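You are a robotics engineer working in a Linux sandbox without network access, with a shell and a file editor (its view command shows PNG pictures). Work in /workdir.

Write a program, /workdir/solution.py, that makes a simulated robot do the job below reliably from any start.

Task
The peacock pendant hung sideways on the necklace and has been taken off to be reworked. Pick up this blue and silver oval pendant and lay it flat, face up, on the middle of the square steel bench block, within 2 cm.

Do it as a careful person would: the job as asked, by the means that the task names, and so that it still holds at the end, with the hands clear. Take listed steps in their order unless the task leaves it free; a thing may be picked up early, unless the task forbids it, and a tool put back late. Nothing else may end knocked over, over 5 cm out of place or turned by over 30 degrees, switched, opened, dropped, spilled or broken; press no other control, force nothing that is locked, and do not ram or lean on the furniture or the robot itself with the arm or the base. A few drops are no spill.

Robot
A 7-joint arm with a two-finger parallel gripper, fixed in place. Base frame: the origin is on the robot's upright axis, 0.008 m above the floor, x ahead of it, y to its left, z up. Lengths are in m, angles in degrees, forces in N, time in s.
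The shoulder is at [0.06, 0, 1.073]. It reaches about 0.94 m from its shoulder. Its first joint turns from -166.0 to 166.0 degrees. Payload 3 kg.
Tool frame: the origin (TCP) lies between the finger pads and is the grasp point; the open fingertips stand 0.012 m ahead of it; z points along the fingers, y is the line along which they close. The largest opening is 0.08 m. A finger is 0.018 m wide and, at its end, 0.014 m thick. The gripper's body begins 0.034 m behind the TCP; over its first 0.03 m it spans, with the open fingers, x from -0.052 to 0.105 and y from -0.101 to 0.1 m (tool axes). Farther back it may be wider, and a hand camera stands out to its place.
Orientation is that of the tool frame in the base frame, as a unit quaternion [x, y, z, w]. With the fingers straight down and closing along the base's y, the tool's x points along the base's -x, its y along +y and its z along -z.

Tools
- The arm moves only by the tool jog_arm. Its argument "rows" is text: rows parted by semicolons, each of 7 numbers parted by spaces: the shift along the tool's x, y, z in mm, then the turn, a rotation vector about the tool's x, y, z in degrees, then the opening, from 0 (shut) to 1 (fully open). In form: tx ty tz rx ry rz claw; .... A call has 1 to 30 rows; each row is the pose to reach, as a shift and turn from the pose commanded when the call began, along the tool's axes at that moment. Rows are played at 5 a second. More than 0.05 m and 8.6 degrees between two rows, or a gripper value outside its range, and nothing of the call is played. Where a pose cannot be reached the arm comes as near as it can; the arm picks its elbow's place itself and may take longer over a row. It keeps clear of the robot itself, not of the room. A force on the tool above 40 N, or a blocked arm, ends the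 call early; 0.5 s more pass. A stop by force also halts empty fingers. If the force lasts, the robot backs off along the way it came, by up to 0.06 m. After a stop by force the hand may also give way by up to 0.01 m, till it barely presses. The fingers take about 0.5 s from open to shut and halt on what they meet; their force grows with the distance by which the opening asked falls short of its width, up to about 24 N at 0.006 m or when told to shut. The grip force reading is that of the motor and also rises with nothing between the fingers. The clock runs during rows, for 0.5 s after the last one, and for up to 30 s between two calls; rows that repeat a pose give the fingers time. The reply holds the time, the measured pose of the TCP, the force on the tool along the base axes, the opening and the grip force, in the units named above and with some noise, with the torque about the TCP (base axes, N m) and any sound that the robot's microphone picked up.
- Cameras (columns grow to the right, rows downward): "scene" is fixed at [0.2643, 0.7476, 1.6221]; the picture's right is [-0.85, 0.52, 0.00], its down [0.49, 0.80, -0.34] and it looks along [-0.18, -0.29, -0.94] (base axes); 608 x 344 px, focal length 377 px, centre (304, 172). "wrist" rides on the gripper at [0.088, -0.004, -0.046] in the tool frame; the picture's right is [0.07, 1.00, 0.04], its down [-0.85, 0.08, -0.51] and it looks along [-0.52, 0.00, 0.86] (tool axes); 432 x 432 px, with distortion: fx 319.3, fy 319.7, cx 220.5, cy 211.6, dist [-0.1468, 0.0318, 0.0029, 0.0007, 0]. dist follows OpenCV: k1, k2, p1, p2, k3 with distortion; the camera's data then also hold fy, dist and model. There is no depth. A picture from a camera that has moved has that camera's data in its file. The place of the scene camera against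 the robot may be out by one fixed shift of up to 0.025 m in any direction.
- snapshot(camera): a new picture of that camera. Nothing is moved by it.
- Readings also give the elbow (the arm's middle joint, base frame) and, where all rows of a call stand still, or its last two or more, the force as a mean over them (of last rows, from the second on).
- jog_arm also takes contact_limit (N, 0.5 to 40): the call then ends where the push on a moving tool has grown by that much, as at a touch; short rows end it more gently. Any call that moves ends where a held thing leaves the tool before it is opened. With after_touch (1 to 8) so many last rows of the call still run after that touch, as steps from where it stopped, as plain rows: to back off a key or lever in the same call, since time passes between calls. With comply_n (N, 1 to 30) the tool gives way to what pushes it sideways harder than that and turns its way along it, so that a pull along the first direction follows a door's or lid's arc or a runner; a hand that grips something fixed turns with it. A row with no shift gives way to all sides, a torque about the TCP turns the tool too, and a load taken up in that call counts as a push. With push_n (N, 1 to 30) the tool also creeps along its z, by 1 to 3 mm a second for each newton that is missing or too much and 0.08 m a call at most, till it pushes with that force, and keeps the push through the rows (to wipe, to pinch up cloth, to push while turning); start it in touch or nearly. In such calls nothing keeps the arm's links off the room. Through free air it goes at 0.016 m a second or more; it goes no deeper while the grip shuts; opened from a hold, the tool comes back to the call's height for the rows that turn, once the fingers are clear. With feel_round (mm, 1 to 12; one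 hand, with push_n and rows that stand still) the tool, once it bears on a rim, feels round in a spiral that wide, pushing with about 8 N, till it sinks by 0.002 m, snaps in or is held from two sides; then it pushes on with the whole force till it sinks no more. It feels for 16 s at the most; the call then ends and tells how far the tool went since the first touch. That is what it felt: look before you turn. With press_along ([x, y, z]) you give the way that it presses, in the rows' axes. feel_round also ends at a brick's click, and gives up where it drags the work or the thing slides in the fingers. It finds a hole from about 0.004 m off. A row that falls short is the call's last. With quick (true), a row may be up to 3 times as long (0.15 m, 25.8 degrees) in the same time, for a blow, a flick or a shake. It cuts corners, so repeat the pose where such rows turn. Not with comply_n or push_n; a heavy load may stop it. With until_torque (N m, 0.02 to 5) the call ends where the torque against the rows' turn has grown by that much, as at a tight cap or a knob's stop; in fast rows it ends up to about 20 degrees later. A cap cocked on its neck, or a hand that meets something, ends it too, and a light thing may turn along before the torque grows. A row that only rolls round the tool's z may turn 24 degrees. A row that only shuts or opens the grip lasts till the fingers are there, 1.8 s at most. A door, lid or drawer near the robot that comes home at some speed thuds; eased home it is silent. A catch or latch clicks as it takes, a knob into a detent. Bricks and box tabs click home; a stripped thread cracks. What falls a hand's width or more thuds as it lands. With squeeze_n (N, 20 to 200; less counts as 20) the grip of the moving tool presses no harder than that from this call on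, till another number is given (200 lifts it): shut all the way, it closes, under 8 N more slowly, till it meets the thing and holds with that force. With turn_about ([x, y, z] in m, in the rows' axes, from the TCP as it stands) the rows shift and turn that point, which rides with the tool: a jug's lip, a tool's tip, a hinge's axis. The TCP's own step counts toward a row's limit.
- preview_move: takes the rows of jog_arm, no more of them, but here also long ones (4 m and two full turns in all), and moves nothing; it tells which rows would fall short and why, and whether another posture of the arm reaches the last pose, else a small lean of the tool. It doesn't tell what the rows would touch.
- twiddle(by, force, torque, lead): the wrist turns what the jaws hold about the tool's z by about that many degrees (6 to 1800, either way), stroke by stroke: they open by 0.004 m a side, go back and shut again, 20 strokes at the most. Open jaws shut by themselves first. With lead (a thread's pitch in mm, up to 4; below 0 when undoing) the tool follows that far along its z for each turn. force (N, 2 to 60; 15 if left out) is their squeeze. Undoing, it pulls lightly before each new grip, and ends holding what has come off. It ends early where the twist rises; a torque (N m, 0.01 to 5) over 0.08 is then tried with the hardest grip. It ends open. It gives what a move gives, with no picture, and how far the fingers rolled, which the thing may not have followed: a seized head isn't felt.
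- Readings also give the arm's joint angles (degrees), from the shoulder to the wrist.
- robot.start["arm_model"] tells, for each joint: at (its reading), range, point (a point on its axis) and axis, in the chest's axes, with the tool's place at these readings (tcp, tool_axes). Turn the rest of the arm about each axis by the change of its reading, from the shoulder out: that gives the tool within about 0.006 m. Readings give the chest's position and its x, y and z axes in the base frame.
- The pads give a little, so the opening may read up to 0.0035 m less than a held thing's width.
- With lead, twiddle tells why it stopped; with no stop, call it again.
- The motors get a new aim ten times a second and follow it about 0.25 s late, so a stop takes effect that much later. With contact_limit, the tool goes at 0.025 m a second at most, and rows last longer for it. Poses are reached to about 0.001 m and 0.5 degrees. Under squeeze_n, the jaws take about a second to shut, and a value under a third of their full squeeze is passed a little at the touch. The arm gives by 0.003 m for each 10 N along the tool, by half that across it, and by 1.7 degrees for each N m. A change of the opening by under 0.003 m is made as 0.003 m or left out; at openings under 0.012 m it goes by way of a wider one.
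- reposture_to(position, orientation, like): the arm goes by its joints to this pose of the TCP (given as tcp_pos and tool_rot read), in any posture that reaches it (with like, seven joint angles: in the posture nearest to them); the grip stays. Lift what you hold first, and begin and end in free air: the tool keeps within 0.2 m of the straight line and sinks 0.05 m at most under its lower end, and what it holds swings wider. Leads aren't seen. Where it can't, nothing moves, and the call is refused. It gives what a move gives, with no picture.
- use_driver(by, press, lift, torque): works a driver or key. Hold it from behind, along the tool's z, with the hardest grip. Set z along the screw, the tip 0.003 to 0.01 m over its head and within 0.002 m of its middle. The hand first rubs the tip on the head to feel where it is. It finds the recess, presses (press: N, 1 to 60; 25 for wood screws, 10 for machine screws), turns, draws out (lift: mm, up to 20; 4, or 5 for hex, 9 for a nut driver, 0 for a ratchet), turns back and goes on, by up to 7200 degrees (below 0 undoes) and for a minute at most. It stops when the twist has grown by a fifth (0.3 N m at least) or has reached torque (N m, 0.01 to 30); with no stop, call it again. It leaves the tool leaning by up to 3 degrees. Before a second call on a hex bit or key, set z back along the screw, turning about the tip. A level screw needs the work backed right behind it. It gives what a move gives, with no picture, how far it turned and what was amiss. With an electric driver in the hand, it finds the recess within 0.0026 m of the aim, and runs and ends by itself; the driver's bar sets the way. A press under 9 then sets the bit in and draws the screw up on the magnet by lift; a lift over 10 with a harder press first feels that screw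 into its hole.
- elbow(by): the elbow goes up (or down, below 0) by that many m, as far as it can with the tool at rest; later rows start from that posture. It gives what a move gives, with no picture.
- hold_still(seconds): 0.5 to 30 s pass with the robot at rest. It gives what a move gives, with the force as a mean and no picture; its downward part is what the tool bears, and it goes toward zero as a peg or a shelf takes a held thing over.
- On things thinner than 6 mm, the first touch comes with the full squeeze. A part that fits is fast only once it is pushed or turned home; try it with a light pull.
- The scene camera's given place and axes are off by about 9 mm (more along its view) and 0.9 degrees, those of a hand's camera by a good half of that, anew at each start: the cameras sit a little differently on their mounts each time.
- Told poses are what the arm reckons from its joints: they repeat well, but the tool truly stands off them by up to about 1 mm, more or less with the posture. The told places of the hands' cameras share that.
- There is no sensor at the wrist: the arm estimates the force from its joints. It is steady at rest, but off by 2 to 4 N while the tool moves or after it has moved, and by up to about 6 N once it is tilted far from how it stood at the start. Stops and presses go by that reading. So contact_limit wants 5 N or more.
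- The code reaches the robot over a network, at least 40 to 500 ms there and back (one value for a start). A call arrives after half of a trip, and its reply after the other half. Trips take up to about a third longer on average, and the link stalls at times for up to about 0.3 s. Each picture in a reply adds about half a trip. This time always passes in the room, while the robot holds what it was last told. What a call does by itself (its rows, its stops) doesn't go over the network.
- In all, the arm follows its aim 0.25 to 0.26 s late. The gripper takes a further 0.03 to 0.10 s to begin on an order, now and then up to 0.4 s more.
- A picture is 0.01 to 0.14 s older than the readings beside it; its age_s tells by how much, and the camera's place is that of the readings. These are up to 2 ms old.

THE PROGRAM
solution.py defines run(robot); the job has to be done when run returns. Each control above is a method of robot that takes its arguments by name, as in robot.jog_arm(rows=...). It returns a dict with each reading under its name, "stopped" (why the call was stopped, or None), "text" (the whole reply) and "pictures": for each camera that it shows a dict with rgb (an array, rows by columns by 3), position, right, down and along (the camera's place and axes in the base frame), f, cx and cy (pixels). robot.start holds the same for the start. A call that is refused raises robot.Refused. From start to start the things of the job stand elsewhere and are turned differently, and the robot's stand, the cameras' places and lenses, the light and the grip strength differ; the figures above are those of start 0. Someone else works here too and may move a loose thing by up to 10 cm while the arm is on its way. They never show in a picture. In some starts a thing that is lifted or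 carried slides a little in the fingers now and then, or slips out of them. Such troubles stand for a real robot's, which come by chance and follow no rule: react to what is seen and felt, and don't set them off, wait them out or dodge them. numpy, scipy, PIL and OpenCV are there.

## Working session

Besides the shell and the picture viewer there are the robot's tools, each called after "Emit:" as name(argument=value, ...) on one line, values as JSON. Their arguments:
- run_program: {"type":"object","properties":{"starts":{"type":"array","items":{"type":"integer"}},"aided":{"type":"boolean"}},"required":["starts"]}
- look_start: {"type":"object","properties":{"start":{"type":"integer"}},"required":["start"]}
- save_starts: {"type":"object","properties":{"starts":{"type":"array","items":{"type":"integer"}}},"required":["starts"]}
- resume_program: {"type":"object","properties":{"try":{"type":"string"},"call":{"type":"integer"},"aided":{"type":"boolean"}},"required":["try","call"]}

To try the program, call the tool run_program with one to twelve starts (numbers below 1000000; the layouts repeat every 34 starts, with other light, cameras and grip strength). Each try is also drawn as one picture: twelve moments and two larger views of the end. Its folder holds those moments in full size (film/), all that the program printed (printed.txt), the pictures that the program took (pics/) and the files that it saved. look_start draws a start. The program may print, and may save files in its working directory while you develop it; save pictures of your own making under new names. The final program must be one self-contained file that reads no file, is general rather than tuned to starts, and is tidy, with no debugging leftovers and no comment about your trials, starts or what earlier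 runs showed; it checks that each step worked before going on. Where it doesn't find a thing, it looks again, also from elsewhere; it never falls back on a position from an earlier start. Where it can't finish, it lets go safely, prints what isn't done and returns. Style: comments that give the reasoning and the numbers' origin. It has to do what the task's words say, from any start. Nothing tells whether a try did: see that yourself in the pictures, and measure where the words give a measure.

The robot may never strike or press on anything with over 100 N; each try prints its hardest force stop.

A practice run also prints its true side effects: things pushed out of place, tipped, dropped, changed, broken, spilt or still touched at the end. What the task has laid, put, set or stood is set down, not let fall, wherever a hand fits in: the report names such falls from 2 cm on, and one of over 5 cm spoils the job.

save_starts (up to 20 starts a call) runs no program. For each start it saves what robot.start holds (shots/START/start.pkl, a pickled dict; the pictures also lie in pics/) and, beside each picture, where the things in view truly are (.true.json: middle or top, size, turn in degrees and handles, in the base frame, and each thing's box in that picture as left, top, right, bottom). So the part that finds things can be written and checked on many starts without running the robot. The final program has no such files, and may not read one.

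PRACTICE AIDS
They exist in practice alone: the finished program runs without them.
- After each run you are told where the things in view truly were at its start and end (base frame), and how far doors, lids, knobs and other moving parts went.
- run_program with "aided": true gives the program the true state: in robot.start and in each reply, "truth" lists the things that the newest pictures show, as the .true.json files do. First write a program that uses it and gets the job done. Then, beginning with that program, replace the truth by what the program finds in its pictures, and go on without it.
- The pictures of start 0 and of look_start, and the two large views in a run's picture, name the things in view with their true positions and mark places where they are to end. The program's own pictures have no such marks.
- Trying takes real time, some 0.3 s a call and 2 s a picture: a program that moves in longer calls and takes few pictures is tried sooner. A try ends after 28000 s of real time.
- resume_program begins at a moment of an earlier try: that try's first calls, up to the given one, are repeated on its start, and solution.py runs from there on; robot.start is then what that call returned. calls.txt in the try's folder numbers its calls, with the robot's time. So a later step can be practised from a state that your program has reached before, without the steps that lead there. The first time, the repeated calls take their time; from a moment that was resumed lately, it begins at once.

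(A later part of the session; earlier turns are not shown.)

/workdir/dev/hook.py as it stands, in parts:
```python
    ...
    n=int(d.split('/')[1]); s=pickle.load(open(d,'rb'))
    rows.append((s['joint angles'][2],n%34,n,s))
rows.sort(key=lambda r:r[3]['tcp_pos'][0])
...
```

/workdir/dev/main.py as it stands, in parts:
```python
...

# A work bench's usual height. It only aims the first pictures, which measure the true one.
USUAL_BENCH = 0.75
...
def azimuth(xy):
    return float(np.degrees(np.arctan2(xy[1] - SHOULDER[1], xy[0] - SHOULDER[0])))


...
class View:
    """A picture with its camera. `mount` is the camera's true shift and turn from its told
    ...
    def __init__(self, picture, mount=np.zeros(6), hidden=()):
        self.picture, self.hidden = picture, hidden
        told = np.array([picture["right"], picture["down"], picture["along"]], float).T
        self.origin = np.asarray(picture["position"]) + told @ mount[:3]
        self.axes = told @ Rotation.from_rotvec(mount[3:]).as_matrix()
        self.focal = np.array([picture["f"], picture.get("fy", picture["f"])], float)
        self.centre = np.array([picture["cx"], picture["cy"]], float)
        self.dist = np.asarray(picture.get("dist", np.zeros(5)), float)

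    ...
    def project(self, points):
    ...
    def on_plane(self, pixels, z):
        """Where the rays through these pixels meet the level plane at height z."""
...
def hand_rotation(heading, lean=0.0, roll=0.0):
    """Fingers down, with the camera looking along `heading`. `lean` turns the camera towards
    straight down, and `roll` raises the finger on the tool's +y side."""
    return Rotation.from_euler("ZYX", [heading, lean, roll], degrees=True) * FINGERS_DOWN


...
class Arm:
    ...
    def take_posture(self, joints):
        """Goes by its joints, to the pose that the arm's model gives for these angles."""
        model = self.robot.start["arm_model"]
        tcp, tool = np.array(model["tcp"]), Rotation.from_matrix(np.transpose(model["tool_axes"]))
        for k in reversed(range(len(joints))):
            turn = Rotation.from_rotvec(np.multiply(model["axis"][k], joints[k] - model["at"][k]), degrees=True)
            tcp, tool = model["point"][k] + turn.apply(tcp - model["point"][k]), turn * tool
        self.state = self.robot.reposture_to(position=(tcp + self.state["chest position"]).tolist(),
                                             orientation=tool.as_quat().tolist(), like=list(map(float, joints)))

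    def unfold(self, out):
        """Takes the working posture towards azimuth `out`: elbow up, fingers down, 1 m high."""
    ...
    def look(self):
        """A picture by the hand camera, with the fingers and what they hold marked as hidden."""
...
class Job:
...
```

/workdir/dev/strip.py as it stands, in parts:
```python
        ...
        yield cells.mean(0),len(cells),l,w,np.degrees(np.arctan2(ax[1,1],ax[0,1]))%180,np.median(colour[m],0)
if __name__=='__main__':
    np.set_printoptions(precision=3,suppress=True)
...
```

```bash
cd /workdir && cat > dev/mast.py <<'E'
import sys; sys.path.insert(0,'dev')
import pickle,numpy as np,cv2
from main import *
np.set_printoptions(precision=3,suppress=True,linewidth=200)
def load(n): return pickle.load(open(f'shots/{n}/start.pkl','rb'))
def chain(model,joints):
    pts=np.array([*model['point'],model['tcp']]); R=Rotation.from_matrix(np.transpose(model['tool_axes']))
    for k in reversed(range(7)):
        t=Rotation.from_rotvec(np.multiply(model['axis'][k],joints[k]-model['at'][k]),degrees=True)
        pts[k+1:]=model['point'][k]+t.apply(pts[k+1:]-model['point'][k]); R=t*R
    return pts+[0,0,1.073],R
if __name__=='__main__':
    obs={447:(286,62),413:(1235-952,63),112:(1220-952,410-344),8:(349,738-688),209:(1235-952,728-688)}
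    A=np.zeros((3,3));b=np.zeros(3)
    for n,p in obs.items():
        v=View(load(n)['pictures']['scene']); d=np.r_[v.on_plane(p,0.7)[0],0.7]-v.origin; d/=np.linalg.norm(d)
        print(n,v.on_plane(p,0.75))
    ims=[]
    for n in (447,1132,1161,379,1062,1200):
        s=load(n); 
        a=cv2.imread(f'shots/{n}/pics/000_scene.png'); b=cv2.imread(f'shots/{n}/pics/000_wrist.png')
        for im,c in((a,'scene'),(b,'wrist')):
            v=View(s['pictures'][c])
            for z in np.arange(0.75,1.7,0.1):
                P=np.array([-0.1,0.13,z])
                if (P-v.origin)@v.axes[:,2]>0.05: cv2.circle(im,tuple(np.int32(v.project(P))),2,(0,0,255),-1)
        print(n,np.array(s['pictures']['wrist']['position'])-s['tcp_pos'])
        im=np.hstack([a,cv2.resize(b,(344,344))]); im=np.uint8(255*(im/255.)**0.7); cv2.putText(im,str(n),(5,22),0,0.7,(0,255,255),2); ims.append(im)
    cv2.imwrite('/tmp/a.png',np.vstack([np.hstack(ims[i:i+2]) for i in range(0,6,2)]))
E
python dev/mast.py; ls runs | sed 's/_start.*//' | uniq -c | tr '\n' ' '; grep -l -i "mast" runs/*/solution.py | sed 's/_start.*//' | uniq | head; grep -h -i "mast\|itself\|pole" runs/*/printed.txt | sort | uniq -c | sort -rn | head -20 | cut -c1-400
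```

```text
447 [[-0.159  0.183]]
413 [[-0.133  0.198]]
112 [[-0.151  0.156]]
8 [[-0.139  0.197]]
209 [[-0.151  0.178]]
447 [-0.086  0.006  0.047]
1132 [-0.09  -0.002  0.042]
1161 [-0.091 -0.004  0.046]
379 [-0.093 -0.001  0.047]
1062 [-0.094 -0.002  0.047]
1200 [-0.087  0.002  0.045]
      1 003       4 004       8 005       4 006      12 007      10 011       1 012       4 013       1 014       3 015       1 016       1 017       1 018       1 019       1 020       1 021       1 022       1 023       1 024       1 025       1 026       1 027       3 028       1 029       3 030      12 031       1 032       1 033       1 034       1 035       4 036       1 037       1 038       4 039       1 040       2 041       1 042      12 043      12 044      11 045      11 046       1 047       1 048       1 049       4 050      12 051      11 052 runs/015
runs/016
runs/017
runs/018
runs/019
runs/020
runs/021
runs/022
runs/023
runs/024
      3 slipped by itself
```

View /tmp/a.png

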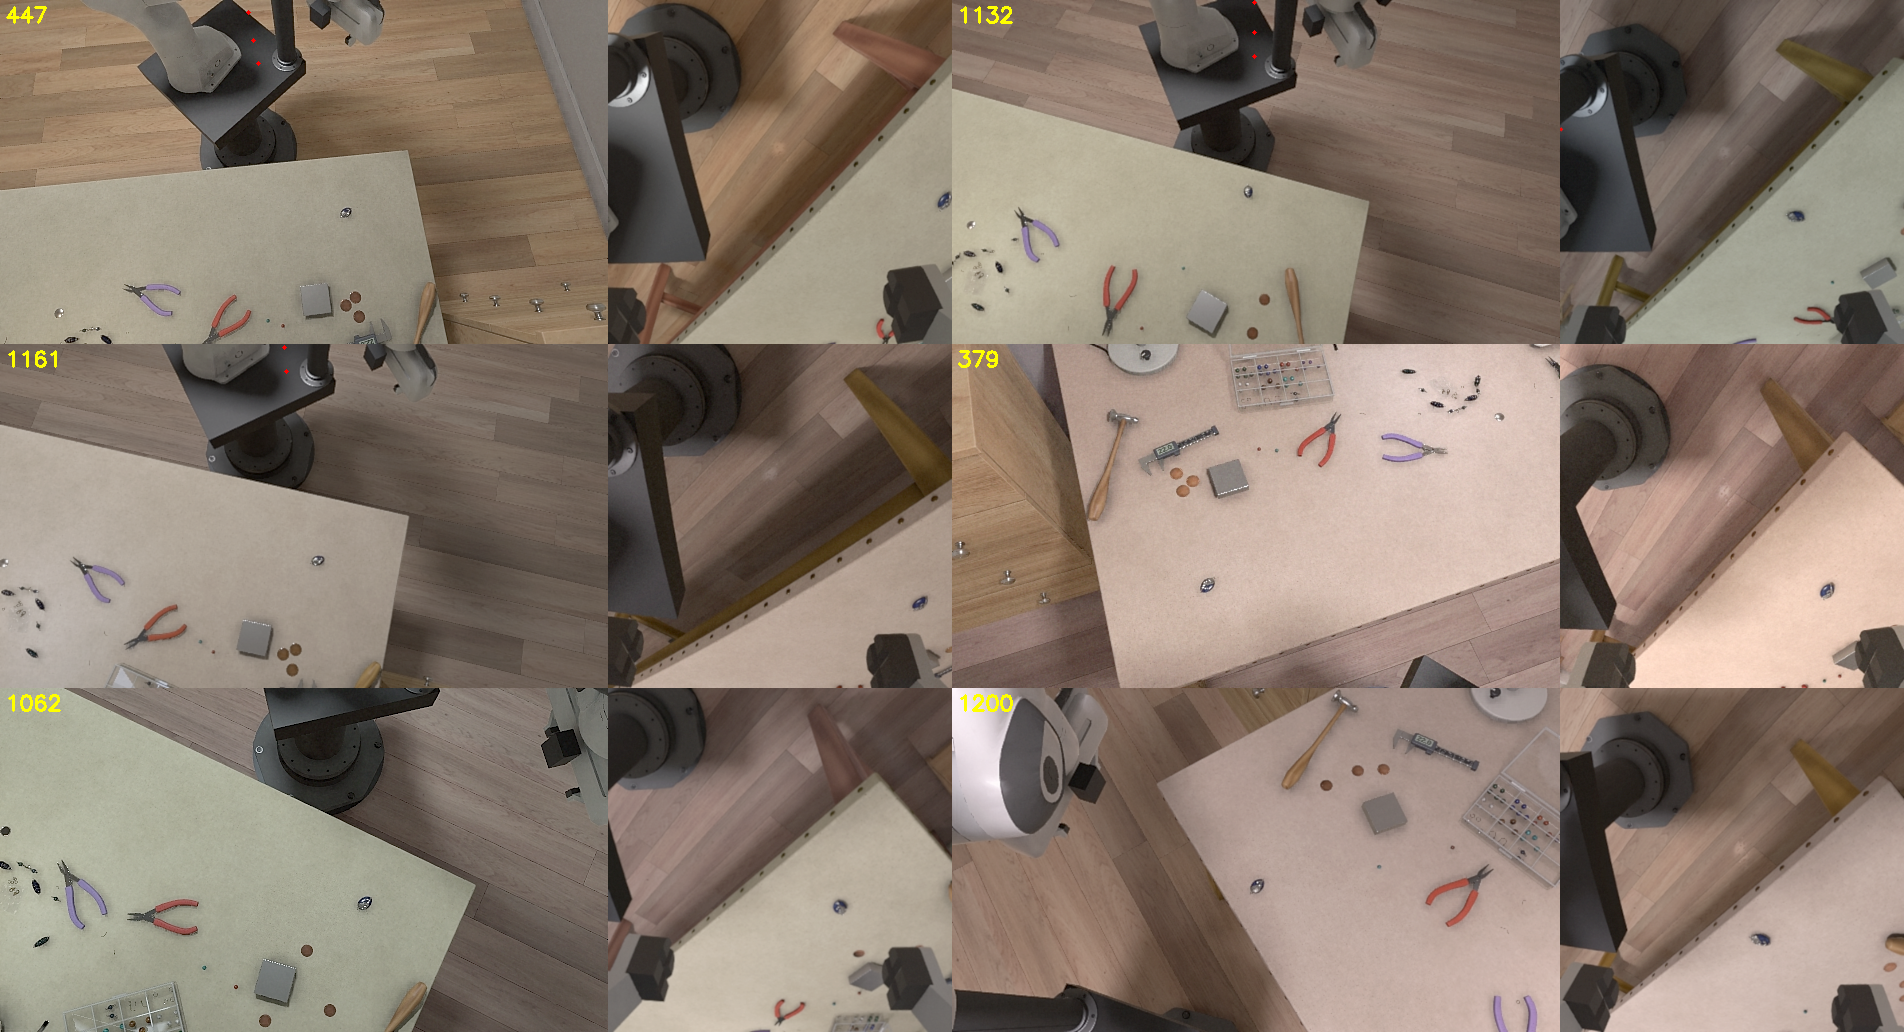

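```bash
cd /workdir && for r in 012 014 015 016 017 018 019 020 021 022 023 024 025 026 027 028 029 030; do for d in runs/${r}_start*; do echo "=== $d ($(wc -l < $d/solution.py) lines, $(wc -l < $d/calls.txt) calls)"; head -c 700 $d/printed.txt; echo; done; done | cut -c1-260 | head -150
```

```text
=== runs/012_start118 (881 lines, 139 calls)
0 rose 0.0 0.0 F 0.9 33.6 [20. 20. 20. 20. 20. 20.] set at -0.1
1.2 rose 0.8 0.8 F 0.8 33.8 [20.2 20.2 20.2 20.2 20.2 20.2] set at 0.8
2.0 rose 2.2 2.1 F -2.0 30.9 [20.6 20.6 20.6 20.6 20.6 20.6] set at 2.0
2.6 rose 2.7 2.7 F -1.7 34.6 [20.4 20.4 20.4 20.4 20.4 20.4] set at 2.6
3.2 rose 2.9 2.8 F -0.1 34.3 [20.2 20.2 20.2 20.2 20.  20. ] set at 2.7
3.8 rose 3.4 4.7 F -0.6 34.8 [19.2 19.2 19.2 19.2 19.2 19.2] set at 4.5

=== runs/014_start10 (835 lines, 8 calls)
[6.4, 50.8, 63.2, 62.0, -0.3, 135.9, -127.5]
[-11.4, 21.2, 22.0, 84.5, 10.6, 133.2, -158.9]
[6.3, 36.2, 25.2, 51.2, 41.9, 161.2, -120.7]
[49.9, 48.0, 45.2, 50.4, 3.7, 136.8, -134.8]

=== runs/015_start112 (853 lines, 11 calls)
refused [ 90.   5.   0. 120.   0.  55.   0.] it found no way there; nothing moved
[-0.27  0.18  0.84] [ 50. -40. 106. 141.  44.  62.  92.] None
[-0.51  0.13  1.02] [ 50. -37. 106. 104.  29.  75.  76.] None
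[-0.6   0.04  1.29] [ 50. -35. 104.  67.  17.  88.  60.] None
[-0.51 -0.06  1.56] [ 50. -31. 102.  30.   4. 100.  44.] None
[-0.37  0.11  1.68] [ 52. -30.  70.  32.  -1.  99.  45.] None
[-0.14  0.14  1.78] [ 50. -30.  36.  30.  -0. 100.  45.] None
[0.09 0.04 1.82] [ 50. -29.   0.  29.  -0. 101.  45.] None
[0.24 0.21 1.71] [ 52. -30.  -0.  63.  -1.  90.  31.] None
[0.33 0.32 1.49] [ 52. -30.  -1.  97.  -1.  80.  16.] None
[0.34 0.33 1.21] [ 51. -30.  -1. 130.  -0.  70.   0.] None
[0.06 0.56
=== runs/015_start209 (853 lines, 11 calls)
refused [ 92.   5.   0. 120.   0.  55.   0.] it found no way there; nothing moved
[-0.27  0.18  0.82] [ 49. -41. 109. 142.  46.  62.  92.] None
[-0.51  0.12  1.  ] [ 49. -38. 109. 104.  31.  75.  76.] None
[-0.61  0.03  1.27] [ 50. -35. 106.  67.  17.  88.  60.] None
[-0.52 -0.06  1.55] [ 52. -30. 103.  32.   3.  99.  44.] None
[-0.37  0.11  1.68] [ 50. -30.  71.  31.   0. 100.  45.] None
[-0.14  0.15  1.78] [ 48. -30.  36.  30.   0. 100.  45.] None
[0.09 0.04 1.82] [ 49. -29.   0.  28.  -0. 101.  45.] None
[0.24 0.21 1.71] [ 50. -30.  -0.  63.  -1.  90.  30.] None
[0.34 0.32 1.49] [ 51. -30.  -1.  97.  -1.  80.  16.] None
[0.34 0.32 1.21] [ 48. -30.   1. 130.   1.  70.  -1.] None
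[0.04 0.56
=== runs/015_start8 (853 lines, 11 calls)
refused [ 92.   5.   0. 120.   0.  55.   0.] it found no way there; nothing moved
[-0.29  0.19  0.88] [ 55. -38. 100. 139.  38.  65.  95.] None
[-0.51  0.14  1.07] [ 55. -36.  99. 103.  26.  77.  78.] None
[-0.58  0.05  1.34] [ 55. -32. 100.  66.  12.  88.  62.] None
[-0.49 -0.07  1.58] [ 54. -32.  95.  29.   4. 100.  44.] None
[-0.35  0.08  1.7 ] [ 54. -30.  68.  29.  -0. 101.  45.] None
[-0.13  0.12  1.79] [ 54. -29.  34.  29.  -0. 101.  45.] None
[0.09 0.04 1.82] [ 56. -29.   0.  29.  -1. 101.  45.] None
[0.22 0.23 1.71] [ 56. -30.  -0.  63.  -1.  90.  30.] None
[0.3  0.34 1.49] [ 56. -30.  -1.  97.  -1.  80.  16.] None
[0.31 0.35 1.21] [ 54. -30.   1. 130.   0.  70.  -0.] None
[0.04 0.56
=== runs/016_start109 (906 lines, 95 calls)
Pendant(xy=array([0.4837, 0.6249]), ground=0.7895449983011669, heading=np.float64(138.22136971401216), outline=np.float64(0.548903314245187), blue=np.float64(0.8963083604777415))
lifted V3 [0.4833 0.6252 0.8086] w19.8 [-0.9, -0.5, -0.5] None 
Pendant(xy=array([0.4804, 0.6247]), ground=0.7895449983011669, heading=np.float64(52.490233100122), outline=np.float64(0.5213126618343562), blue=np.float64(0.4919093851132686))
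leaned V5 [0.4794 0.6227 0.8192] w37.1 [-1.1, -0.8, 0.3] None 
[80.8, 60.0, -37.7, 98.9, -32.1, -28.5, -121.9]
touched -0.7 V6 [0.4788 0.623  0.8035] w37.1 [-0.5, 1.0, 1.0] stopped in row 9: the force on the tool changed by as much as was asked; the commanded pose now lies on the
=== runs/017_start118 (906 lines, 135 calls)
Pendant(xy=array([0.2631, 0.7099]), ground=0.7817332759474199, heading=np.float64(91.3101547793598), outline=np.float64(0.5880103010367577), blue=np.float64(0.24145415084102007))
lifted V3 [0.2635 0.7093 0.8009] w20.6 [1.1, -0.4, -0.7]  
Pendant(xy=array([0.2654, 0.7091]), ground=0.7817332759474199, heading=np.float64(47.822419415566365), outline=np.float64(0.6748658138532093), blue=np.float64(0.2763300760043431))
leaned V5 [0.2624 0.7079 0.8119] w36.6 [-0.6, -2.2, -1.4]  
[101.2, 54.7, -36.4, 90.2, -99.4, 1.5, -39.9]
touched -0.0 V6 [0.264  0.7075 0.7963] w36.6 [-0.7, -1.6, -0.9] stopped in row 9: the force on the tool chang 
shut V7 [0.2636 0.7067 0.7965] w20.0 [-1.5, -2.9, 0.1]  
up V8 [0
=== runs/018_start118 (894 lines, 83 calls)
leaned V0 [0.2676 0.7203 0.8161] w20.0 [0.4, -1.1, -0.4]  
[78.3, 47.7, -3.2, 98.5, 14.7, 4.1, -11.3]
touch 22.7 V1 [0.2682 0.7213 0.8044] w20.0 [0.9, -0.6, -0.8] stopped in row 8: the force on the tool chang 
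d0 V2 [0.2679 0.7208 0.8044] w20.0 [1.3, 0.0, 2.6]  
d4 V3 [0.2668 0.7178 0.8045] w20.0 [1.6, 2.9, 7.2]  
d8 V4 [0.2657 0.7143 0.8044] w20.0 [2.4, 3.1, 11.0]  
d12 V5 [0.2646 0.7091 0.8041] w20.2 [1.0, 2.0, 16.2]  
d16 V6 [0.2619 0.7011 0.7964] w0.0 [0.8, -2.5, 0.8] stopped in row 5: the force on the tool passe 
open V7 [0.2627 0.7024 0.7966] w33.4 [1.9, -1.0, 0.8]  
None Block(xy=array([0.2646, 0.7088]), heading=np.int64(48), top=0.7817332759474199)

=== runs/019_start118 (918 lines, 101 calls)
Pendant(xy=array([0.2628, 0.7095]), ground=0.7817332759474199, heading=np.float64(91.62867214931251), outline=np.float64(0.5878690843158951), blue=np.float64(0.2359611231101512))
   rho 6 touch (exp 15.0) V-1 z15.2 w29.6 [2.2, -0.1, -0.8] stopped in row 7: the force on the tool chang 
   shut V1 z14.4 w9.6 [1.1, -0.1, -2.4]  
   lift V-1 z30.8 w9.6 [1.8, 1.0, -2.2]  
   rolled V-1 z29.5 w9.6 [0.8, -0.6, -1.0]  
   touch V2 z17.9 w9.6 [-1.0, -0.8, -1.0] stopped in row 8: the force on the tool chang 
   open V3 z22.7 w39.6 [1.3, -1.7, 1.2]  
Pendant(xy=array([0.287, 0.716]), ground=0.7817332759474199, heading=np.float64(99.44417470831705), outline=np.float64(0.5557298019591848), blue=np.float6
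=== runs/020_start118 (909 lines, 51 calls)
   touch V0 z13.7 w9.6 [1.4, 0.1, 1.5] stopped in row 6: the force on the tool chang 
   open V1 z15.0 w38.4 [1.4, 0.5, -1.2]  
P ('DOWN', 'blue 0.98', 'on block', array([-0.8,  4.3]), 'h104')

=== runs/021_start118 (924 lines, 150 calls)
P ('DOWN', 'blue 0.98', 'on block', array([-0.2,  4.2]), 'h104')
   rho 6 h104 touch (exp 15.0) V-1 z14.9 w30.4 [1.1, -1.6, -0.6] stopped in row 7: the force on the tool chang 
   shut V1 z14.8 w20.4 [1.0, -1.4, -1.8]  
P ('DOWN', 'blue 0.98', 'on block', array([5.3, 2.2]), 'h102')
   rho 6 h282 touch (exp 15.0) V-1 z15.2 w29.2 [0.7, -0.4, 1.3] stopped in row 7: the force on the tool chang 
   shut V3 z15.0 w19.8 [1.5, 0.5, -1.6]  
P ('DOWN', 'blue 0.86', 'on block', array([2.8, 2.8]), 'h103')
   rho 9 h103 touch (exp 16.4) V-1 z16.6 w29.8 [2.4, -1.6, 0.2] stopped in row 7: the force on the tool chang 
   shut V5 z16.5 w20.4 [2.4, -1.5, 0.2]  
P ('DOWN', 'blue 0.98', 'on block', array([11.7,
=== runs/022_start118 (965 lines, 186 calls)
 P ('DOWN', 'blue 0.98', 'block', [1.0, 3.0], 'h104')
   roll 13 h108 True V-1 z24.0 w6.8 Fz 6.7   seen True P ('DOWN', 'blue 0.99', 'block', [2.0, -5.0], 'h106')
   roll -13 h107 False V-1 z23.4 w30.0 Fz -2.5   P ('DOWN', 'blue 0.98', 'block', [14.0, -0.0], 'h123')
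   roll 13 h129 True V-1 z22.8 w7.6 Fz 6.4   seen True P ('DOWN', 'blue 0.99', 'block', [6.0, -8.0], 'h128')
   roll -13 h127 True V-1 z24.4 w7.4 Fz 8.3   seen True P ('DOWN', 'blue 0.98', 'block', [13.0, 1.0], 'h120')
   roll 16 h122 False V-1 z21.8 w30.0 Fz -0.6   P ('DOWN', 'blue 1.00', 'block', [7.0, -5.0], 'h116')
   roll -16 h114 False V-1 z20.3 w30.0 Fz -1.8   P ('DOWN', 'blue 0.98', 'block', [26.0, 3.0], 'h133')
   roll 1
=== runs/023_start118 (971 lines, 193 calls)
 P ('DOWN', 'blue 0.97', 'block', [-0.0, 4.0], 'h104')
   g12.4 roll 0 up 3.0 h109 V3 z14.7 w20.2 Fz -1.6     press V4 z14.5 w20.2 Fz 12.9   P ('DOWN', 'blue 0.98', 'block', [-2.0, 7.0], 'h108')
   g12.4 roll 5 up 3.0 h108 V8 z15.2 w20.4 Fz -2.6     press V9 z15.4 w20.0 Fz 12.9   P ('DOWN', 'blue 0.99', 'block', [1.0, 5.0], 'h105')
   g12.1 roll -5 up 3.0 h104 V13 z15.0 w20.0 Fz -0.7     press V14 z15.2 w19.8 Fz 13.0   P ('DOWN', 'blue 0.99', 'block', [-2.0, 5.0], 'h103')
   g12.1 roll 7 up 3.7 h105 V18 z16.0 w20.4 Fz -2.0     press V19 z14.5 w20.2 Fz 11.9   P ('DOWN', 'blue 0.99', 'block', [-0.0, 8.0], 'h104')
   g12.3 roll -7 up 3.7 h105 V23 z15.4 w10.0 Fz 0.0   side -1 P ('DOWN', 'blue 0.
=== runs/024_start118 (982 lines, 328 calls)
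 P ('DOWN', 'blue 0.98', 'block', [1.0, 3.0], 'h104')
   roll -6.3 h108 -1 V-1 z19.3 w10.0 Fz 6.6   seen True P ('DOWN', 'blue 0.99', 'block', [-3.0, -7.0], 'h115')
   roll -6.3 h116 -1 V-1 z15.1 w10.0 Fz -0.2   seen True P ('DOWN', 'blue 0.99', 'block', [0.0, -4.0], 'h127')
   roll -6.7 h129 None V-1 z15.8 w30.2 Fz -2.0   P ('DOWN', 'blue 1.00', 'block', [1.0, -15.0], 'h127')
   roll -8.3 h126 -1 V-1 z21.1 w10.4 Fz 4.4   seen True P ('DOWN', 'blue 1.00', 'block', [6.0, -9.0], 'h134')
   roll -7.9 h134 -1 V-1 z16.3 w10.0 Fz -1.5   seen True P ('DOWN', 'blue 1.00', 'block', [7.0, -15.0], 'h121')
   roll -6.5 h117 -1 V-1 z15.5 w10.0 Fz -1.4   seen True P ('DOWN', 'blue 0.98', 'block', [-3.0, -
=== runs/025_start118 (978 lines, 113 calls)
   touch V0 z15.3 w10.0 Fz -1.7 stopped in row 8: the force on the tool chang    loose V1 z15.3 w14.0 Fz -1.9     low V2 z13.3 w14.0 Fz -2.3     s3 V3 z13.4 w14.0 Fz -2.2     s5 V4 z13.4 w18.0 Fz -2.0     s10 V5 z14.0 w26.0 Fz -2.1     s18 V6 z13.6 w38.0 Fz -1
=== runs/026_start118 (980 lines, 115 calls)
   touch V0 z18.0 w10.0 Fz -0.9 stopped in row 7: the force on the tool chang    s0 V1 z19.4 w13.0 Fz -1.4     s3 V2 z19.4 w18.0 Fz -1.7     s6 V3 z21.8 w24.0 Fz -1.8     s9 V4 z22.0 w30.0 Fz 0.0     s12 V5 z23.1 w36.0 Fz -1.2     s17 V6 z25.0 w46.0 Fz -1.6   

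=== runs/027_start118 (990 lines, 233 calls)
 P ('DOWN', 'blue 0.98', 'block', [1.0, 3.0], 'h104')
   roll -6.9 h108 -1 V-1 z18.5 w10.0 Fz 2.5   seen True P ('up', 'blue 0.26', 'block', [10.0, -6.0], 'h117')
   roll 4.9 h118 None V-1 z21.3 w29.8 Fz -2.3   P ('up', 'blue 0.23', 'block', [8.0, -7.0], 'h103')
   roll 4.9 h100 None V-1 z21.7 w29.6 Fz -1.4   P ('up', 'blue 0.22', 'block', [7.0, -5.0], 'h78')
   roll 5.3 h75 None V-1 z20.8 w29.6 Fz -2.7   P ('up', 'blue 0.23', 'block', [6.0, -2.0], 'h59')
   roll 5.1 h58 None V-1 z20.3 w30.4 Fz -1.8   P ('up', 'blue 0.24', 'block', [9.0, -0.0], 'h45')
   roll 5.1 h44 None V-1 z18.6 w30.0 Fz 0.5   P ('up', 'blue 0.24', 'block', [9.0, 5.0], 'h34')
   roll 5.1 h34 None V-1 z20.5 w29.6 Fz -2.7  
=== runs/028_start26 (1007 lines, 377 calls)
0 None seen up GIVEUP the pendant could not be laid face up on the block's middle

=== runs/028_start27 (1007 lines, 301 calls)
0 None seen up -> None 24s
1 None seen up GIVEUP the pendant could not be laid face up on the block's middle
```

```bash
cd /workdir && python - <<'E'
import sys; sys.path.insert(0,'dev')
from mast import *
ims=[]
for n in (447,413,112,209):
    s=load(n)
    a=cv2.imread(f'shots/{n}/pics/000_scene.png'); b=cv2.imread(f'shots/{n}/pics/000_wrist.png')
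    a=cv2.copyMakeBorder(a,200,0,0,0,0)
    v=View(s['pictures']['scene'])
    pts,R=chain(s['arm_model'],s['joint angles'])
    px=np.int32(v.project(pts)+[0,200])
    for i in range(7): cv2.line(a,tuple(px[i]),tuple(px[i+1]),(0,255,0),1)
    for im,c,o in((a,'scene',200),(b,'wrist',0)):
        v=View(s['pictures'][c])
        for z in np.arange(0.74,1.7,0.1):
            P=np.array([-0.15,0.18,z])
            if (P-v.origin)@v.axes[:,2]>0.05: cv2.circle(im,tuple(np.int32(v.project(P)+[0,o])),2,(0,0,255),-1)
    im=np.hstack([a[:432],b]); im=np.uint8(255*(im/255.)**0.6); cv2.putText(im,str(n),(5,22),0,0.7,(0,255,255),2); ims.append(im)
cv2.imwrite('/tmp/a.png',np.vstack([np.hstack(ims[i:i+2]) for i in range(0,4,2)]))
E
```

```text
(no output)
```

View /tmp/a.png

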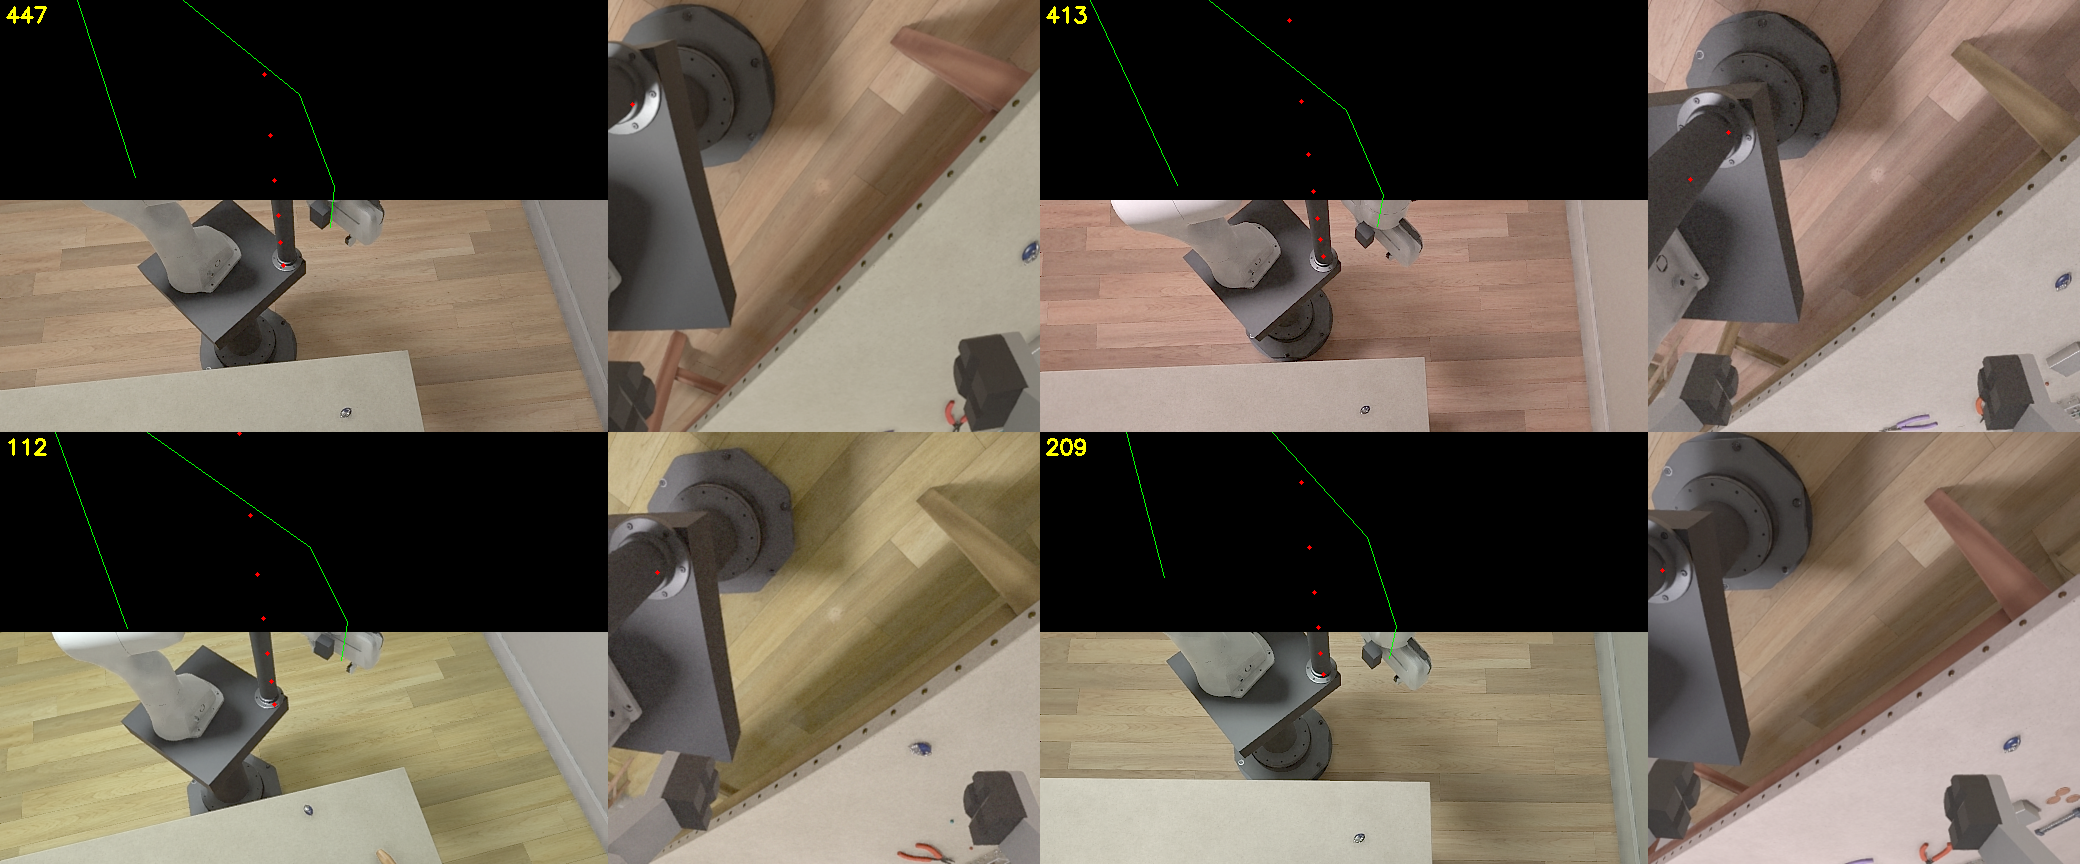

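```bash
cd /workdir && ls runs/014_start10/pics runs/013*/pics | head -60; for d in runs/013*; do echo == $d; head -c 900 $d/printed.txt; done; python - <<'E'
import sys; sys.path.insert(0,'dev'); sys.argv=['x','zzz','zz']
import glob,cv2,numpy as np
fs=sorted(glob.glob('runs/014_start10/pics/*wrist.png'))[1:]
ims=[np.uint8(255*(cv2.imread(f)/255.)**0.7) for f in fs]
cv2.imwrite('/tmp/a.png',np.hstack(ims))
E
```

```text
== runs/013_start112
0 [-0.1914, 0.363, 1.0486] [52.8, -42.4, 64.3, 137.6, 40.4, 69.6, 93.1] False
1 [-0.1906, 0.3635, 1.0982] [53.7, -43.4, 59.0, 132.9, 37.3, 76.4, 94.0] False
2 [-0.1909, 0.3632, 1.1481] [53.9, -43.5, 55.0, 127.2, 34.6, 83.0, 95.0] False
3 [-0.191, 0.3633, 1.1977] [53.3, -42.6, 51.9, 120.4, 32.1, 89.2, 96.1] False
4 [-0.191, 0.3632, 1.2482] [50.2, -42.0, 50.5, 112.4, 31.3, 96.3, 96.1] False
5 [-0.1909, 0.3632, 1.248] [50.3, -41.9, 50.5, 112.4, 31.3, 96.3, 96.1] True
6 [-0.191, 0.3632, 1.248] [50.3, -42.0, 50.5, 112.4, 31.3, 96.3, 96.1] True
7 [-0.191, 0.3632, 1.248] [50.3, -42.0, 50.5, 112.4, 31.3, 96.3, 96.1] True
== runs/013_start209
0 [-0.1959, 0.3607, 1.0401] [51.7, -43.7, 66.2, 138.0, 42.5, 69.4, 92.5] False
1 [-0.1963, 0.3605, 1.0892] [53.0, -44.8, 60.7, 133.5, 39.2, 76.2, 93.6] False
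2 [-0.1959, 0.3606, 1.1393] [53.2, -44.9, 56.3, 128.0, 36.2, 82.6, 94.6] False
3 [-0.1964, 0.3601, 1.1897] [52.8, -43.9, 53.0, 121.4, 33.7, 88.9, 95.8] False
4 [-0.1957, 0.3614, 1.2402] [51.5, -41.9, 50.8, 113.7, 31.3, 95.0, 96.9] False
5 [-0.1959, 0.3605, 1.2477] [51.4, -41.5, 50.5, 112.4, 30.9, 96.0, 97.2] True
6 [-0.196, 0.3605, 1.2477] [51.4, -41.5, 50.5, 112.4, 30.9, 95.9, 97.2] True
7 [-0.196, 0.3605, 1.2477] [51.4, -41.5, 50.5, 112.4, 30.9, 95.9, 97.2] True
== runs/013_start255
ok 0 time: 3.4 | tcp_pos: [0.329, 0.514, 0.9998] | tool_rot: [-0.519, 0.855, 0.003, 0.001] | ft_force: [-2.1, 0.4, 0.0] | wrist_torque: [-0.31, -0.03, 0.21] | gripper_width: 0.08 | gripper_force: 0.1 | joint angles: [64.5, 9.7, -2.2, 117.2, 0.7, 52.9, -0.6] | elbow: [0.1209, 0.12, 1.3709] | chest position: [0.0, 0.0002, 1.073] | chest axes: [[1.0, -0.0001, 0.0], [0.0001, 1.0, 0.0], [0.0, 0.0, 1.0]]
== runs/013_start8
0 [-0.1922, 0.3628, 1.0847] [56.5, -40.4, 58.8, 134.7, 35.6, 72.6, 95.8] False
1 [-0.1918, 0.3629, 1.1342] [56.9, -41.2, 54.6, 129.3, 33.2, 79.4, 96.5] False
2 [-0.192, 0.3625, 1.1843] [56.5, -40.8, 51.4, 122.8, 30.9, 86.0, 97.4] False
3 [-0.1919, 0.3627, 1.2346] [29.4, -63.9, 52.1, 112.0, 49.2, 110.1, 80.4] False
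4 [-0.1916, 0.3629, 1.2343] [29.4, -63.9, 52.1, 112.1, 49.2, 110.1, 80.4] True
5 [-0.1916, 0.3629, 1.2343] [29.4, -63.9, 52.1, 112.1, 49.2, 110.1, 80.4] True
6 [-0.1916, 0.3629, 1.2343] [29.4, -63.9, 52.1, 112.1, 49.2, 110.1, 80.4] True
7 [-0.1916, 0.3629, 1.2343] [29.4, -63.9, 52.1, 112.1, 49.2, 110.1, 80.4] Truels: cannot access 'runs/014_start10/pics': No such file or directory
ls: cannot access 'runs/013*/pics': No such file or directory
Traceback (most recent call last):
  File "<stdin>", line 5, in <module>
ValueError: need at least one array to concatenate
```

View /tmp/a.png

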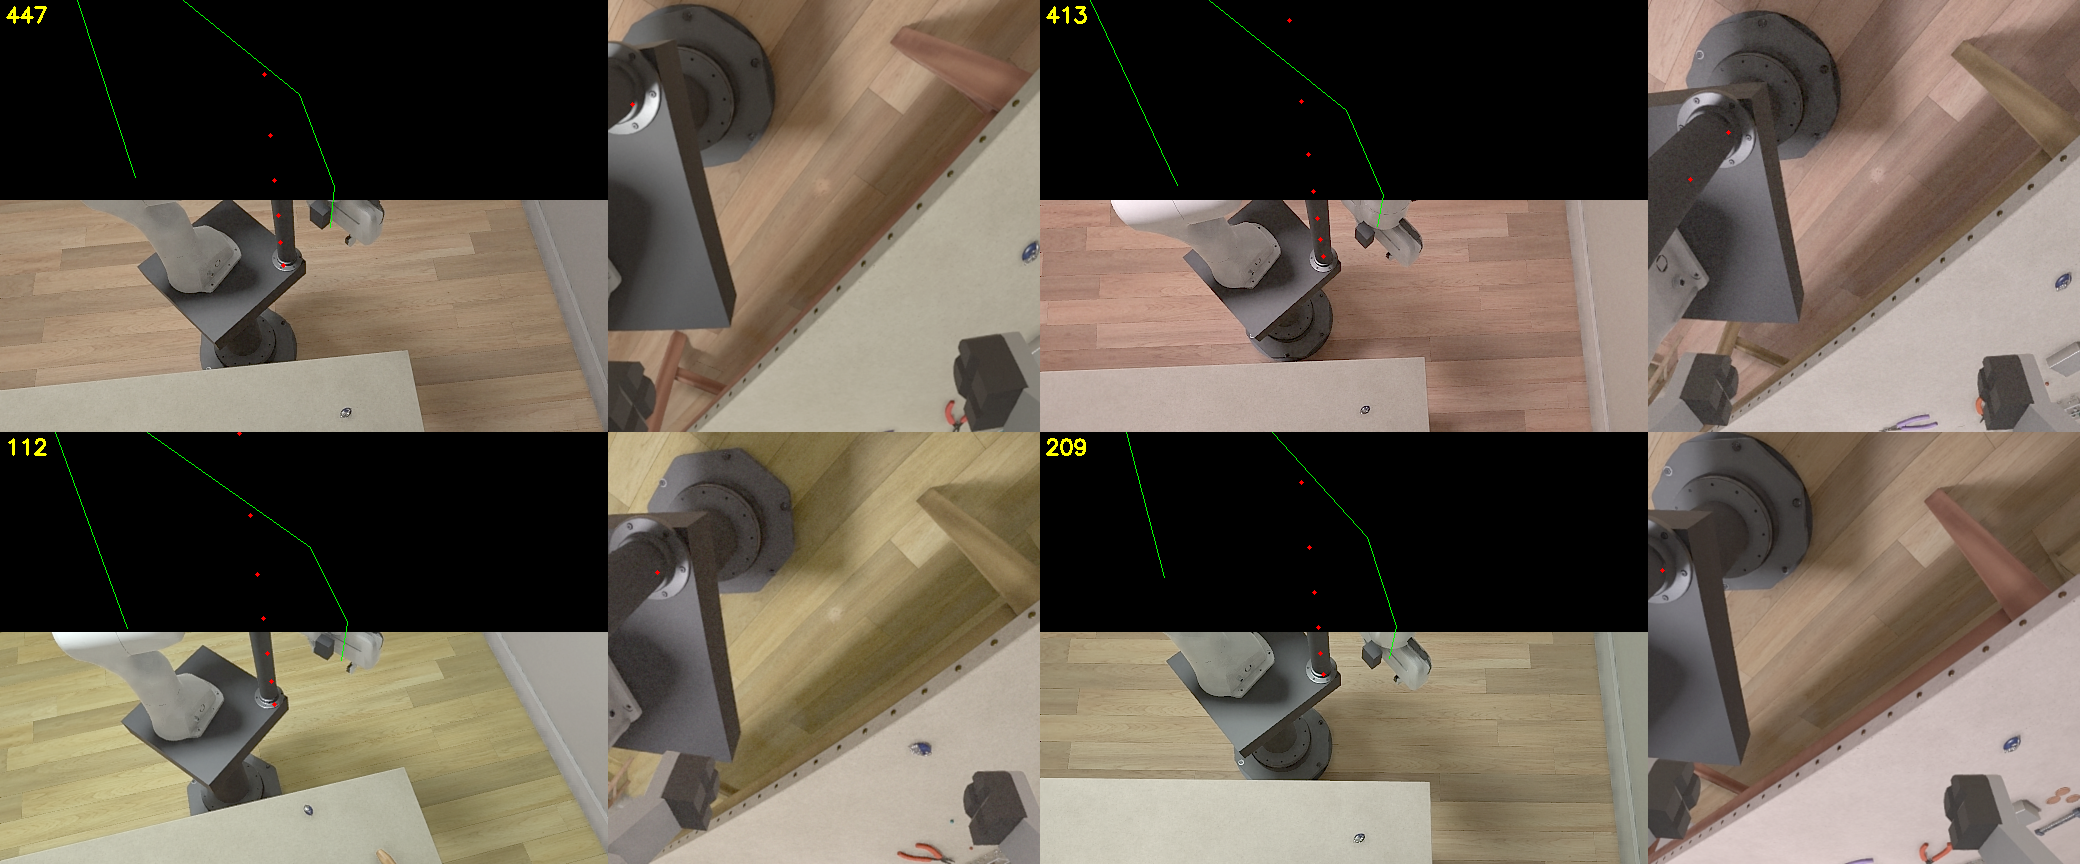

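```bash
cd /workdir && df -h . | tail -1; cat > dev/x_mast.py <<'E'


import pickle
def run(robot):
    job = Job(robot); arm = job.arm
    arm.unfold(40)
    out = []
    for q in ([6.4, 50.8, 63.2, 62.0, -0.3, 135.9, -127.5],):
        pass
    for p, aim in (((0.55, 0.45, 1.3), (-0.15, 0.18, 1.25)), ((0.25, 0.72, 1.3), (-0.15, 0.18, 1.25)), ((-0.05, 0.72, 1.3), (-0.15, 0.18, 1.25)),((-0.05, 0.72, 1.35), (-0.15, 0.18, 1.7)),((0.55, 0.45, 1.35), (-0.15, 0.18, 1.7))):
        d = np.subtract(aim, p); h = np.degrees(np.arctan2(d[1], d[0])); el = np.degrees(np.arctan2(d[2], np.hypot(*d[:2])))
        done = False
        for spin in (0, 90, -90, 180):
            R = Rotation.from_rotvec(d / np.linalg.norm(d) * spin, degrees=True) * hand_rotation(h, -(59 + el))
            try:
                arm.state = robot.reposture_to(position=list(p), orientation=R.as_quat().tolist())
            except robot.Refused as e:
                print(p, spin, e); continue
            out.append(arm.look().picture); print(p, spin, arm.state['joint angles']); break
    pickle.dump(out, open('mast.pkl', 'wb'))
E
cat dev/main.py dev/x_mast.py > solution.py
```

```text
/dev/vda        252G  5.0G   77G   7% /
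```

Emit:
run_program(starts=[209,10], aided=true)

```text
start 209: the program ran to its end; ended at 27 s after 32 calls; force stops 0; side effects: none; picture: runs/057_start209/film.png
truly, at the start (base frame, m): peacock pendant middle [0.06, 0.604, 0.762], turned -99.0 degrees; bench block face top [0.259, 0.69, 0.775], turned -45.0 degrees
truly, at the end (base frame, m): peacock pendant middle [0.06, 0.604, 0.762], turned -99.0 degrees; bench block face top [0.259, 0.69, 0.775], turned -45.0 degrees; chain-nose pliers middle [0.513, 0.4, 0.76], turned -47.0 degrees; chain-nose pliers handle middle [0.533, 0.429, 0.761], turned to -0.0 degrees (shut 17.0, open 0.0); stone bead link middle [0.652, 0.38, 0.76], turned 140.0 degrees; wire-wrapped silk bead middle [0.652, 0.412, 0.761], turned -78.0 degrees; stone bead link middle [0.676, 0.361, 0.76], turned -40.0 degrees; flat-nose pliers middle [0.452, 0.565, 0.76], turned 17.0 degrees; stone bead link middle [0.671, 0.454, 0.76], turned 89.0 degrees; lobster clasp middle [0.694, 0.414, 0.758], turned -148.0 degrees; wire-wrapped silk bead middle [0.706, 0.356, 0.761], turned -41.0 degrees; lobster clasp middle [0.699, 0.405, 0.758], turned 18.0 degrees; round pendant blank middle [0.697, 0.286, 0.757], turned -40.0 degrees; small clear bag middle [0.705, 0.421, 0.757]; flat-nose pliers handle middle [0.434, 0.596, 0.761], turned to -0.0 degrees (shut 17.0, open 0.0); stone bead link middle [0.734, 0.351, 0.76], turned -136.0 degrees
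truly, parts that move: chain-nose pliers handle turns from 17 (shut) to 0 (open) degrees: -0 at the start, -0 to -0 on the way, -0 at the end; flat-nose pliers handle turns from 17 (shut) to 0 (open) degrees: -0 at the start, -0 to -0 on the way, -0 at the end
(0.55, 0.45, 1.3) 0 it found no way there; nothing moved
(0.55, 0.45, 1.3) 90 it found no way there; nothing moved
(0.55, 0.45, 1.3) -90 it found no way there; nothing moved
(0.55, 0.45, 1.3) 180 it found no way there; nothing moved
(0.25, 0.72, 1.3) 0 it found no way there; nothing moved
(0.25, 0.72, 1.3) 90 it found no way there; nothing moved
(0.25, 0.72, 1.3) -90 it found no way there; nothing moved
(0.25, 0.72, 1.3) 180 it found no way there; nothing moved
(-0.05, 0.72, 1.3) 0 it found no way there; nothing moved
(-0.05, 0.72, 1.3) 90 it found no way there; nothing moved
(-0.05, 0.72, 1.3) -90 it found no way there; nothing moved
(-0.05, 0.72, 1.3) 180 it found no way there; nothing moved
(-0.05, 0.72, 1.35) 0 it found no way there; nothing moved
(-0.05, 0.72, 1.35) 90 it found no way there; nothing moved
(-0.05, 0.72, 1.35) -90 it found no way there; nothing moved
(-0.05, 0.72, 1.35) 180 it found no way there; nothing moved
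(0.55, 0.45, 1.35) 0 it found no way there; nothing moved
(0.55, 0.45, 1.35) 90 it found no way there; nothing moved
(0.55, 0.45, 1.35) -90 it found no way there; nothing moved
(0.55, 0.45, 1.35) 180 it found no way there; nothing moved

start 10: the program ran to its end; ended at 6 s after 21 calls; force stops 0; side effects: none; picture: runs/057_start10/film.png
truly, at the start (base frame, m): peacock pendant middle [0.068, 0.484, 0.769], turned 158.0 degrees; bench block face top [0.252, 0.695, 0.782], turned -58.0 degrees; chain-nose pliers middle [0.548, 0.366, 0.767], turned -57.0 degrees; chain-nose pliers handle middle [0.575, 0.394, 0.768], turned to -0.0 degrees (shut 17.0, open 0.0); stone bead link middle [0.602, 0.377, 0.767], turned 160.0 degrees; wire-wrapped silk bead middle [0.645, 0.426, 0.768], turned -78.0 degrees; stone bead link middle [0.669, 0.374, 0.767], turned -40.0 degrees; flat-nose pliers middle [0.44, 0.589, 0.767], turned 72.0 degrees; stone bead link middle [0.637, 0.482, 0.767], turned 109.0 degrees; round pendant blank middle [0.691, 0.3, 0.764], turned 140.0 degrees; wire-wrapped silk bead middle [0.699, 0.37, 0.768], turned -41.0 degrees; lobster clasp middle [0.687, 0.428, 0.764], turned -148.0 degrees; flat-nose pliers handle middle [0.402, 0.593, 0.768], turned to -0.0 degrees (shut 17.0, open 0.0); small clear bag middle [0.698, 0.435, 0.764]; stone bead link middle [0.727, 0.365, 0.767], turned -135.0 degrees; wire-wrapped silk bead middle [0.7, 0.492, 0.768], turned -46.0 degrees
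truly, at the end (base frame, m): peacock pendant middle [0.068, 0.484, 0.769], turned 158.0 degrees; bench block face top [0.252, 0.695, 0.782], turned -58.0 degrees; chain-nose pliers middle [0.548, 0.366, 0.767], turned -57.0 degrees; chain-nose pliers handle middle [0.575, 0.394, 0.768], turned to -0.0 degrees (shut 17.0, open 0.0); stone bead link middle [0.602, 0.377, 0.767], turned 160.0 degrees; wire-wrapped silk bead middle [0.645, 0.426, 0.768], turned -78.0 degrees; stone bead link middle [0.669, 0.374, 0.767], turned -40.0 degrees; stone bead link middle [0.637, 0.482, 0.767], turned 109.0 degrees; wire-wrapped silk bead middle [0.699, 0.37, 0.768], turned -41.0 degrees; lobster clasp middle [0.687, 0.428, 0.764], turned -148.0 degrees; round pendant blank middle [0.691, 0.3, 0.764], turned 140.0 degrees; lobster clasp middle [0.692, 0.419, 0.764], turned 18.0 degrees; flat-nose pliers middle [0.44, 0.589, 0.767], turned 72.0 degrees; small clear bag middle [0.698, 0.435, 0.764]; stone bead link middle [0.727, 0.365, 0.767], turned -135.0 degrees; wire-wrapped silk bead middle [0.7, 0.492, 0.768], turned -46.0 degrees
truly, parts that move: chain-nose pliers handle turns from 17 (shut) to 0 (open) degrees: -0 at the start, -0 to -0 on the way, -0 at the end; flat-nose pliers handle turns from 17 (shut) to 0 (open) degrees: -0 at the start, -0 to -0 on the way, -0 at the end
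(0.55, 0.45, 1.3) 0 it found no way there; nothing moved
(0.55, 0.45, 1.3) 90 it found no way there; nothing moved
(0.55, 0.45, 1.3) -90 it found no way there; nothing moved
(0.55, 0.45, 1.3) 180 it found no way there; nothing moved
(0.25, 0.72, 1.3) 0 it found no way there; nothing moved
(0.25, 0.72, 1.3) 90 it found no way there; nothing moved
(0.25, 0.72, 1.3) -90 it found no way there; nothing moved
(0.25, 0.72, 1.3) 180 it found no way there; nothing moved
(-0.05, 0.72, 1.3) 0 it found no way there; nothing moved
(-0.05, 0.72, 1.3) 90 it found no way there; nothing moved
(-0.05, 0.72, 1.3) -90 it found no way there; nothing moved
(-0.05, 0.72, 1.3) 180 it found no way there; nothing moved
(-0.05, 0.72, 1.35) 0 it found no way there; nothing moved
(-0.05, 0.72, 1.35) 90 it found no way there; nothing moved
(-0.05, 0.72, 1.35) -90 it found no way there; nothing moved
(-0.05, 0.72, 1.35) 180 it found no way there; nothing moved
(0.55, 0.45, 1.35) 0 it found no way there; nothing moved
(0.55, 0.45, 1.35) 90 it found no way there; nothing moved
(0.55, 0.45, 1.35) -90 it found no way there; nothing moved
(0.55, 0.45, 1.35) 180 it found no way there; nothing moved
```

```bash
cd /workdir && python - <<'E'
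import sys; sys.path.insert(0,'dev')
from mast import *
m=load(209)['arm_model']; rng=np.array(m['range'])
Q=[]
for p,aim in (((0.5,0.35,1.25),(-0.15,0.18,1.2)),((0.5,0.35,1.3),(-0.15,0.18,1.65)),((0.15,0.62,1.25),(-0.15,0.18,1.2)),((0.15,0.62,1.3),(-0.15,0.18,1.6))):
    def res(q):
        pts,R=chain(m,q); c=pts[-1]+R.apply([.088,0,-.046]); d=np.subtract(aim,c); d/=np.linalg.norm(d)
        return np.r_[(c-p)*3,(R.apply([-.52,0,.86])-d)*5,(q-[azimuth(p)-25,10,0,80,0,120,0])*[1,1,2,1,.5,.5,.3]*0.003]
    best=min((least_squares(res,np.array([azimuth(p)-25,10,0,80,a,120,b]),bounds=(rng[:,0]+8,rng[:,1]-8)) for a in(-60,0,60) for b in(-150,-90,0,90)),key=lambda f:f.cost)
    print(best.x.round(),best.cost,chain(m,best.x)[0][[3,4,7]].ravel()); Q.append(best.x.round().tolist())
open('dev/x_mast.py','w').write('''

import pickle
def run(robot):
    job = Job(robot); arm = job.arm
    arm.unfold(40)
    out = []
    for goal in %s:
        joints = np.array(arm.state["joint angles"])
        try:
            for leg in np.linspace(joints, goal, int(np.abs(goal - joints).max() / 45) + 2)[1:]:
                arm.take_posture(leg)
        except robot.Refused as e: print(goal, e)
        out.append(arm.look().picture); print(arm.state['joint angles'])
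    pickle.dump(out, open('mast.pkl', 'wb'))
'''%([[30,0,0,80,0,100,0]]+Q))
E
cat dev/main.py dev/x_mast.py > solution.py
```

```text
[ 16.  26.   1.  93.  67. 150. 111.] 0.01341585419884111 [0.265 0.062 1.319 0.623 0.177 1.206 0.428 0.288 1.212]
[  15.   25.    3.   73.   87.  153. -140.] 0.019529320540255985 [0.261 0.056 1.324 0.635 0.171 1.351 0.446 0.292 1.366]
[ 61.  37.   3.  80.  76. 150. 111.] 0.01728057091497511 [0.18  0.226 1.276 0.349 0.566 1.176 0.13  0.519 1.203]
[  58.   30.    3.   72.   97.  145. -146.] 0.022810214101374793 [0.178 0.196 1.306 0.37  0.538 1.305 0.152 0.532 1.358]
```

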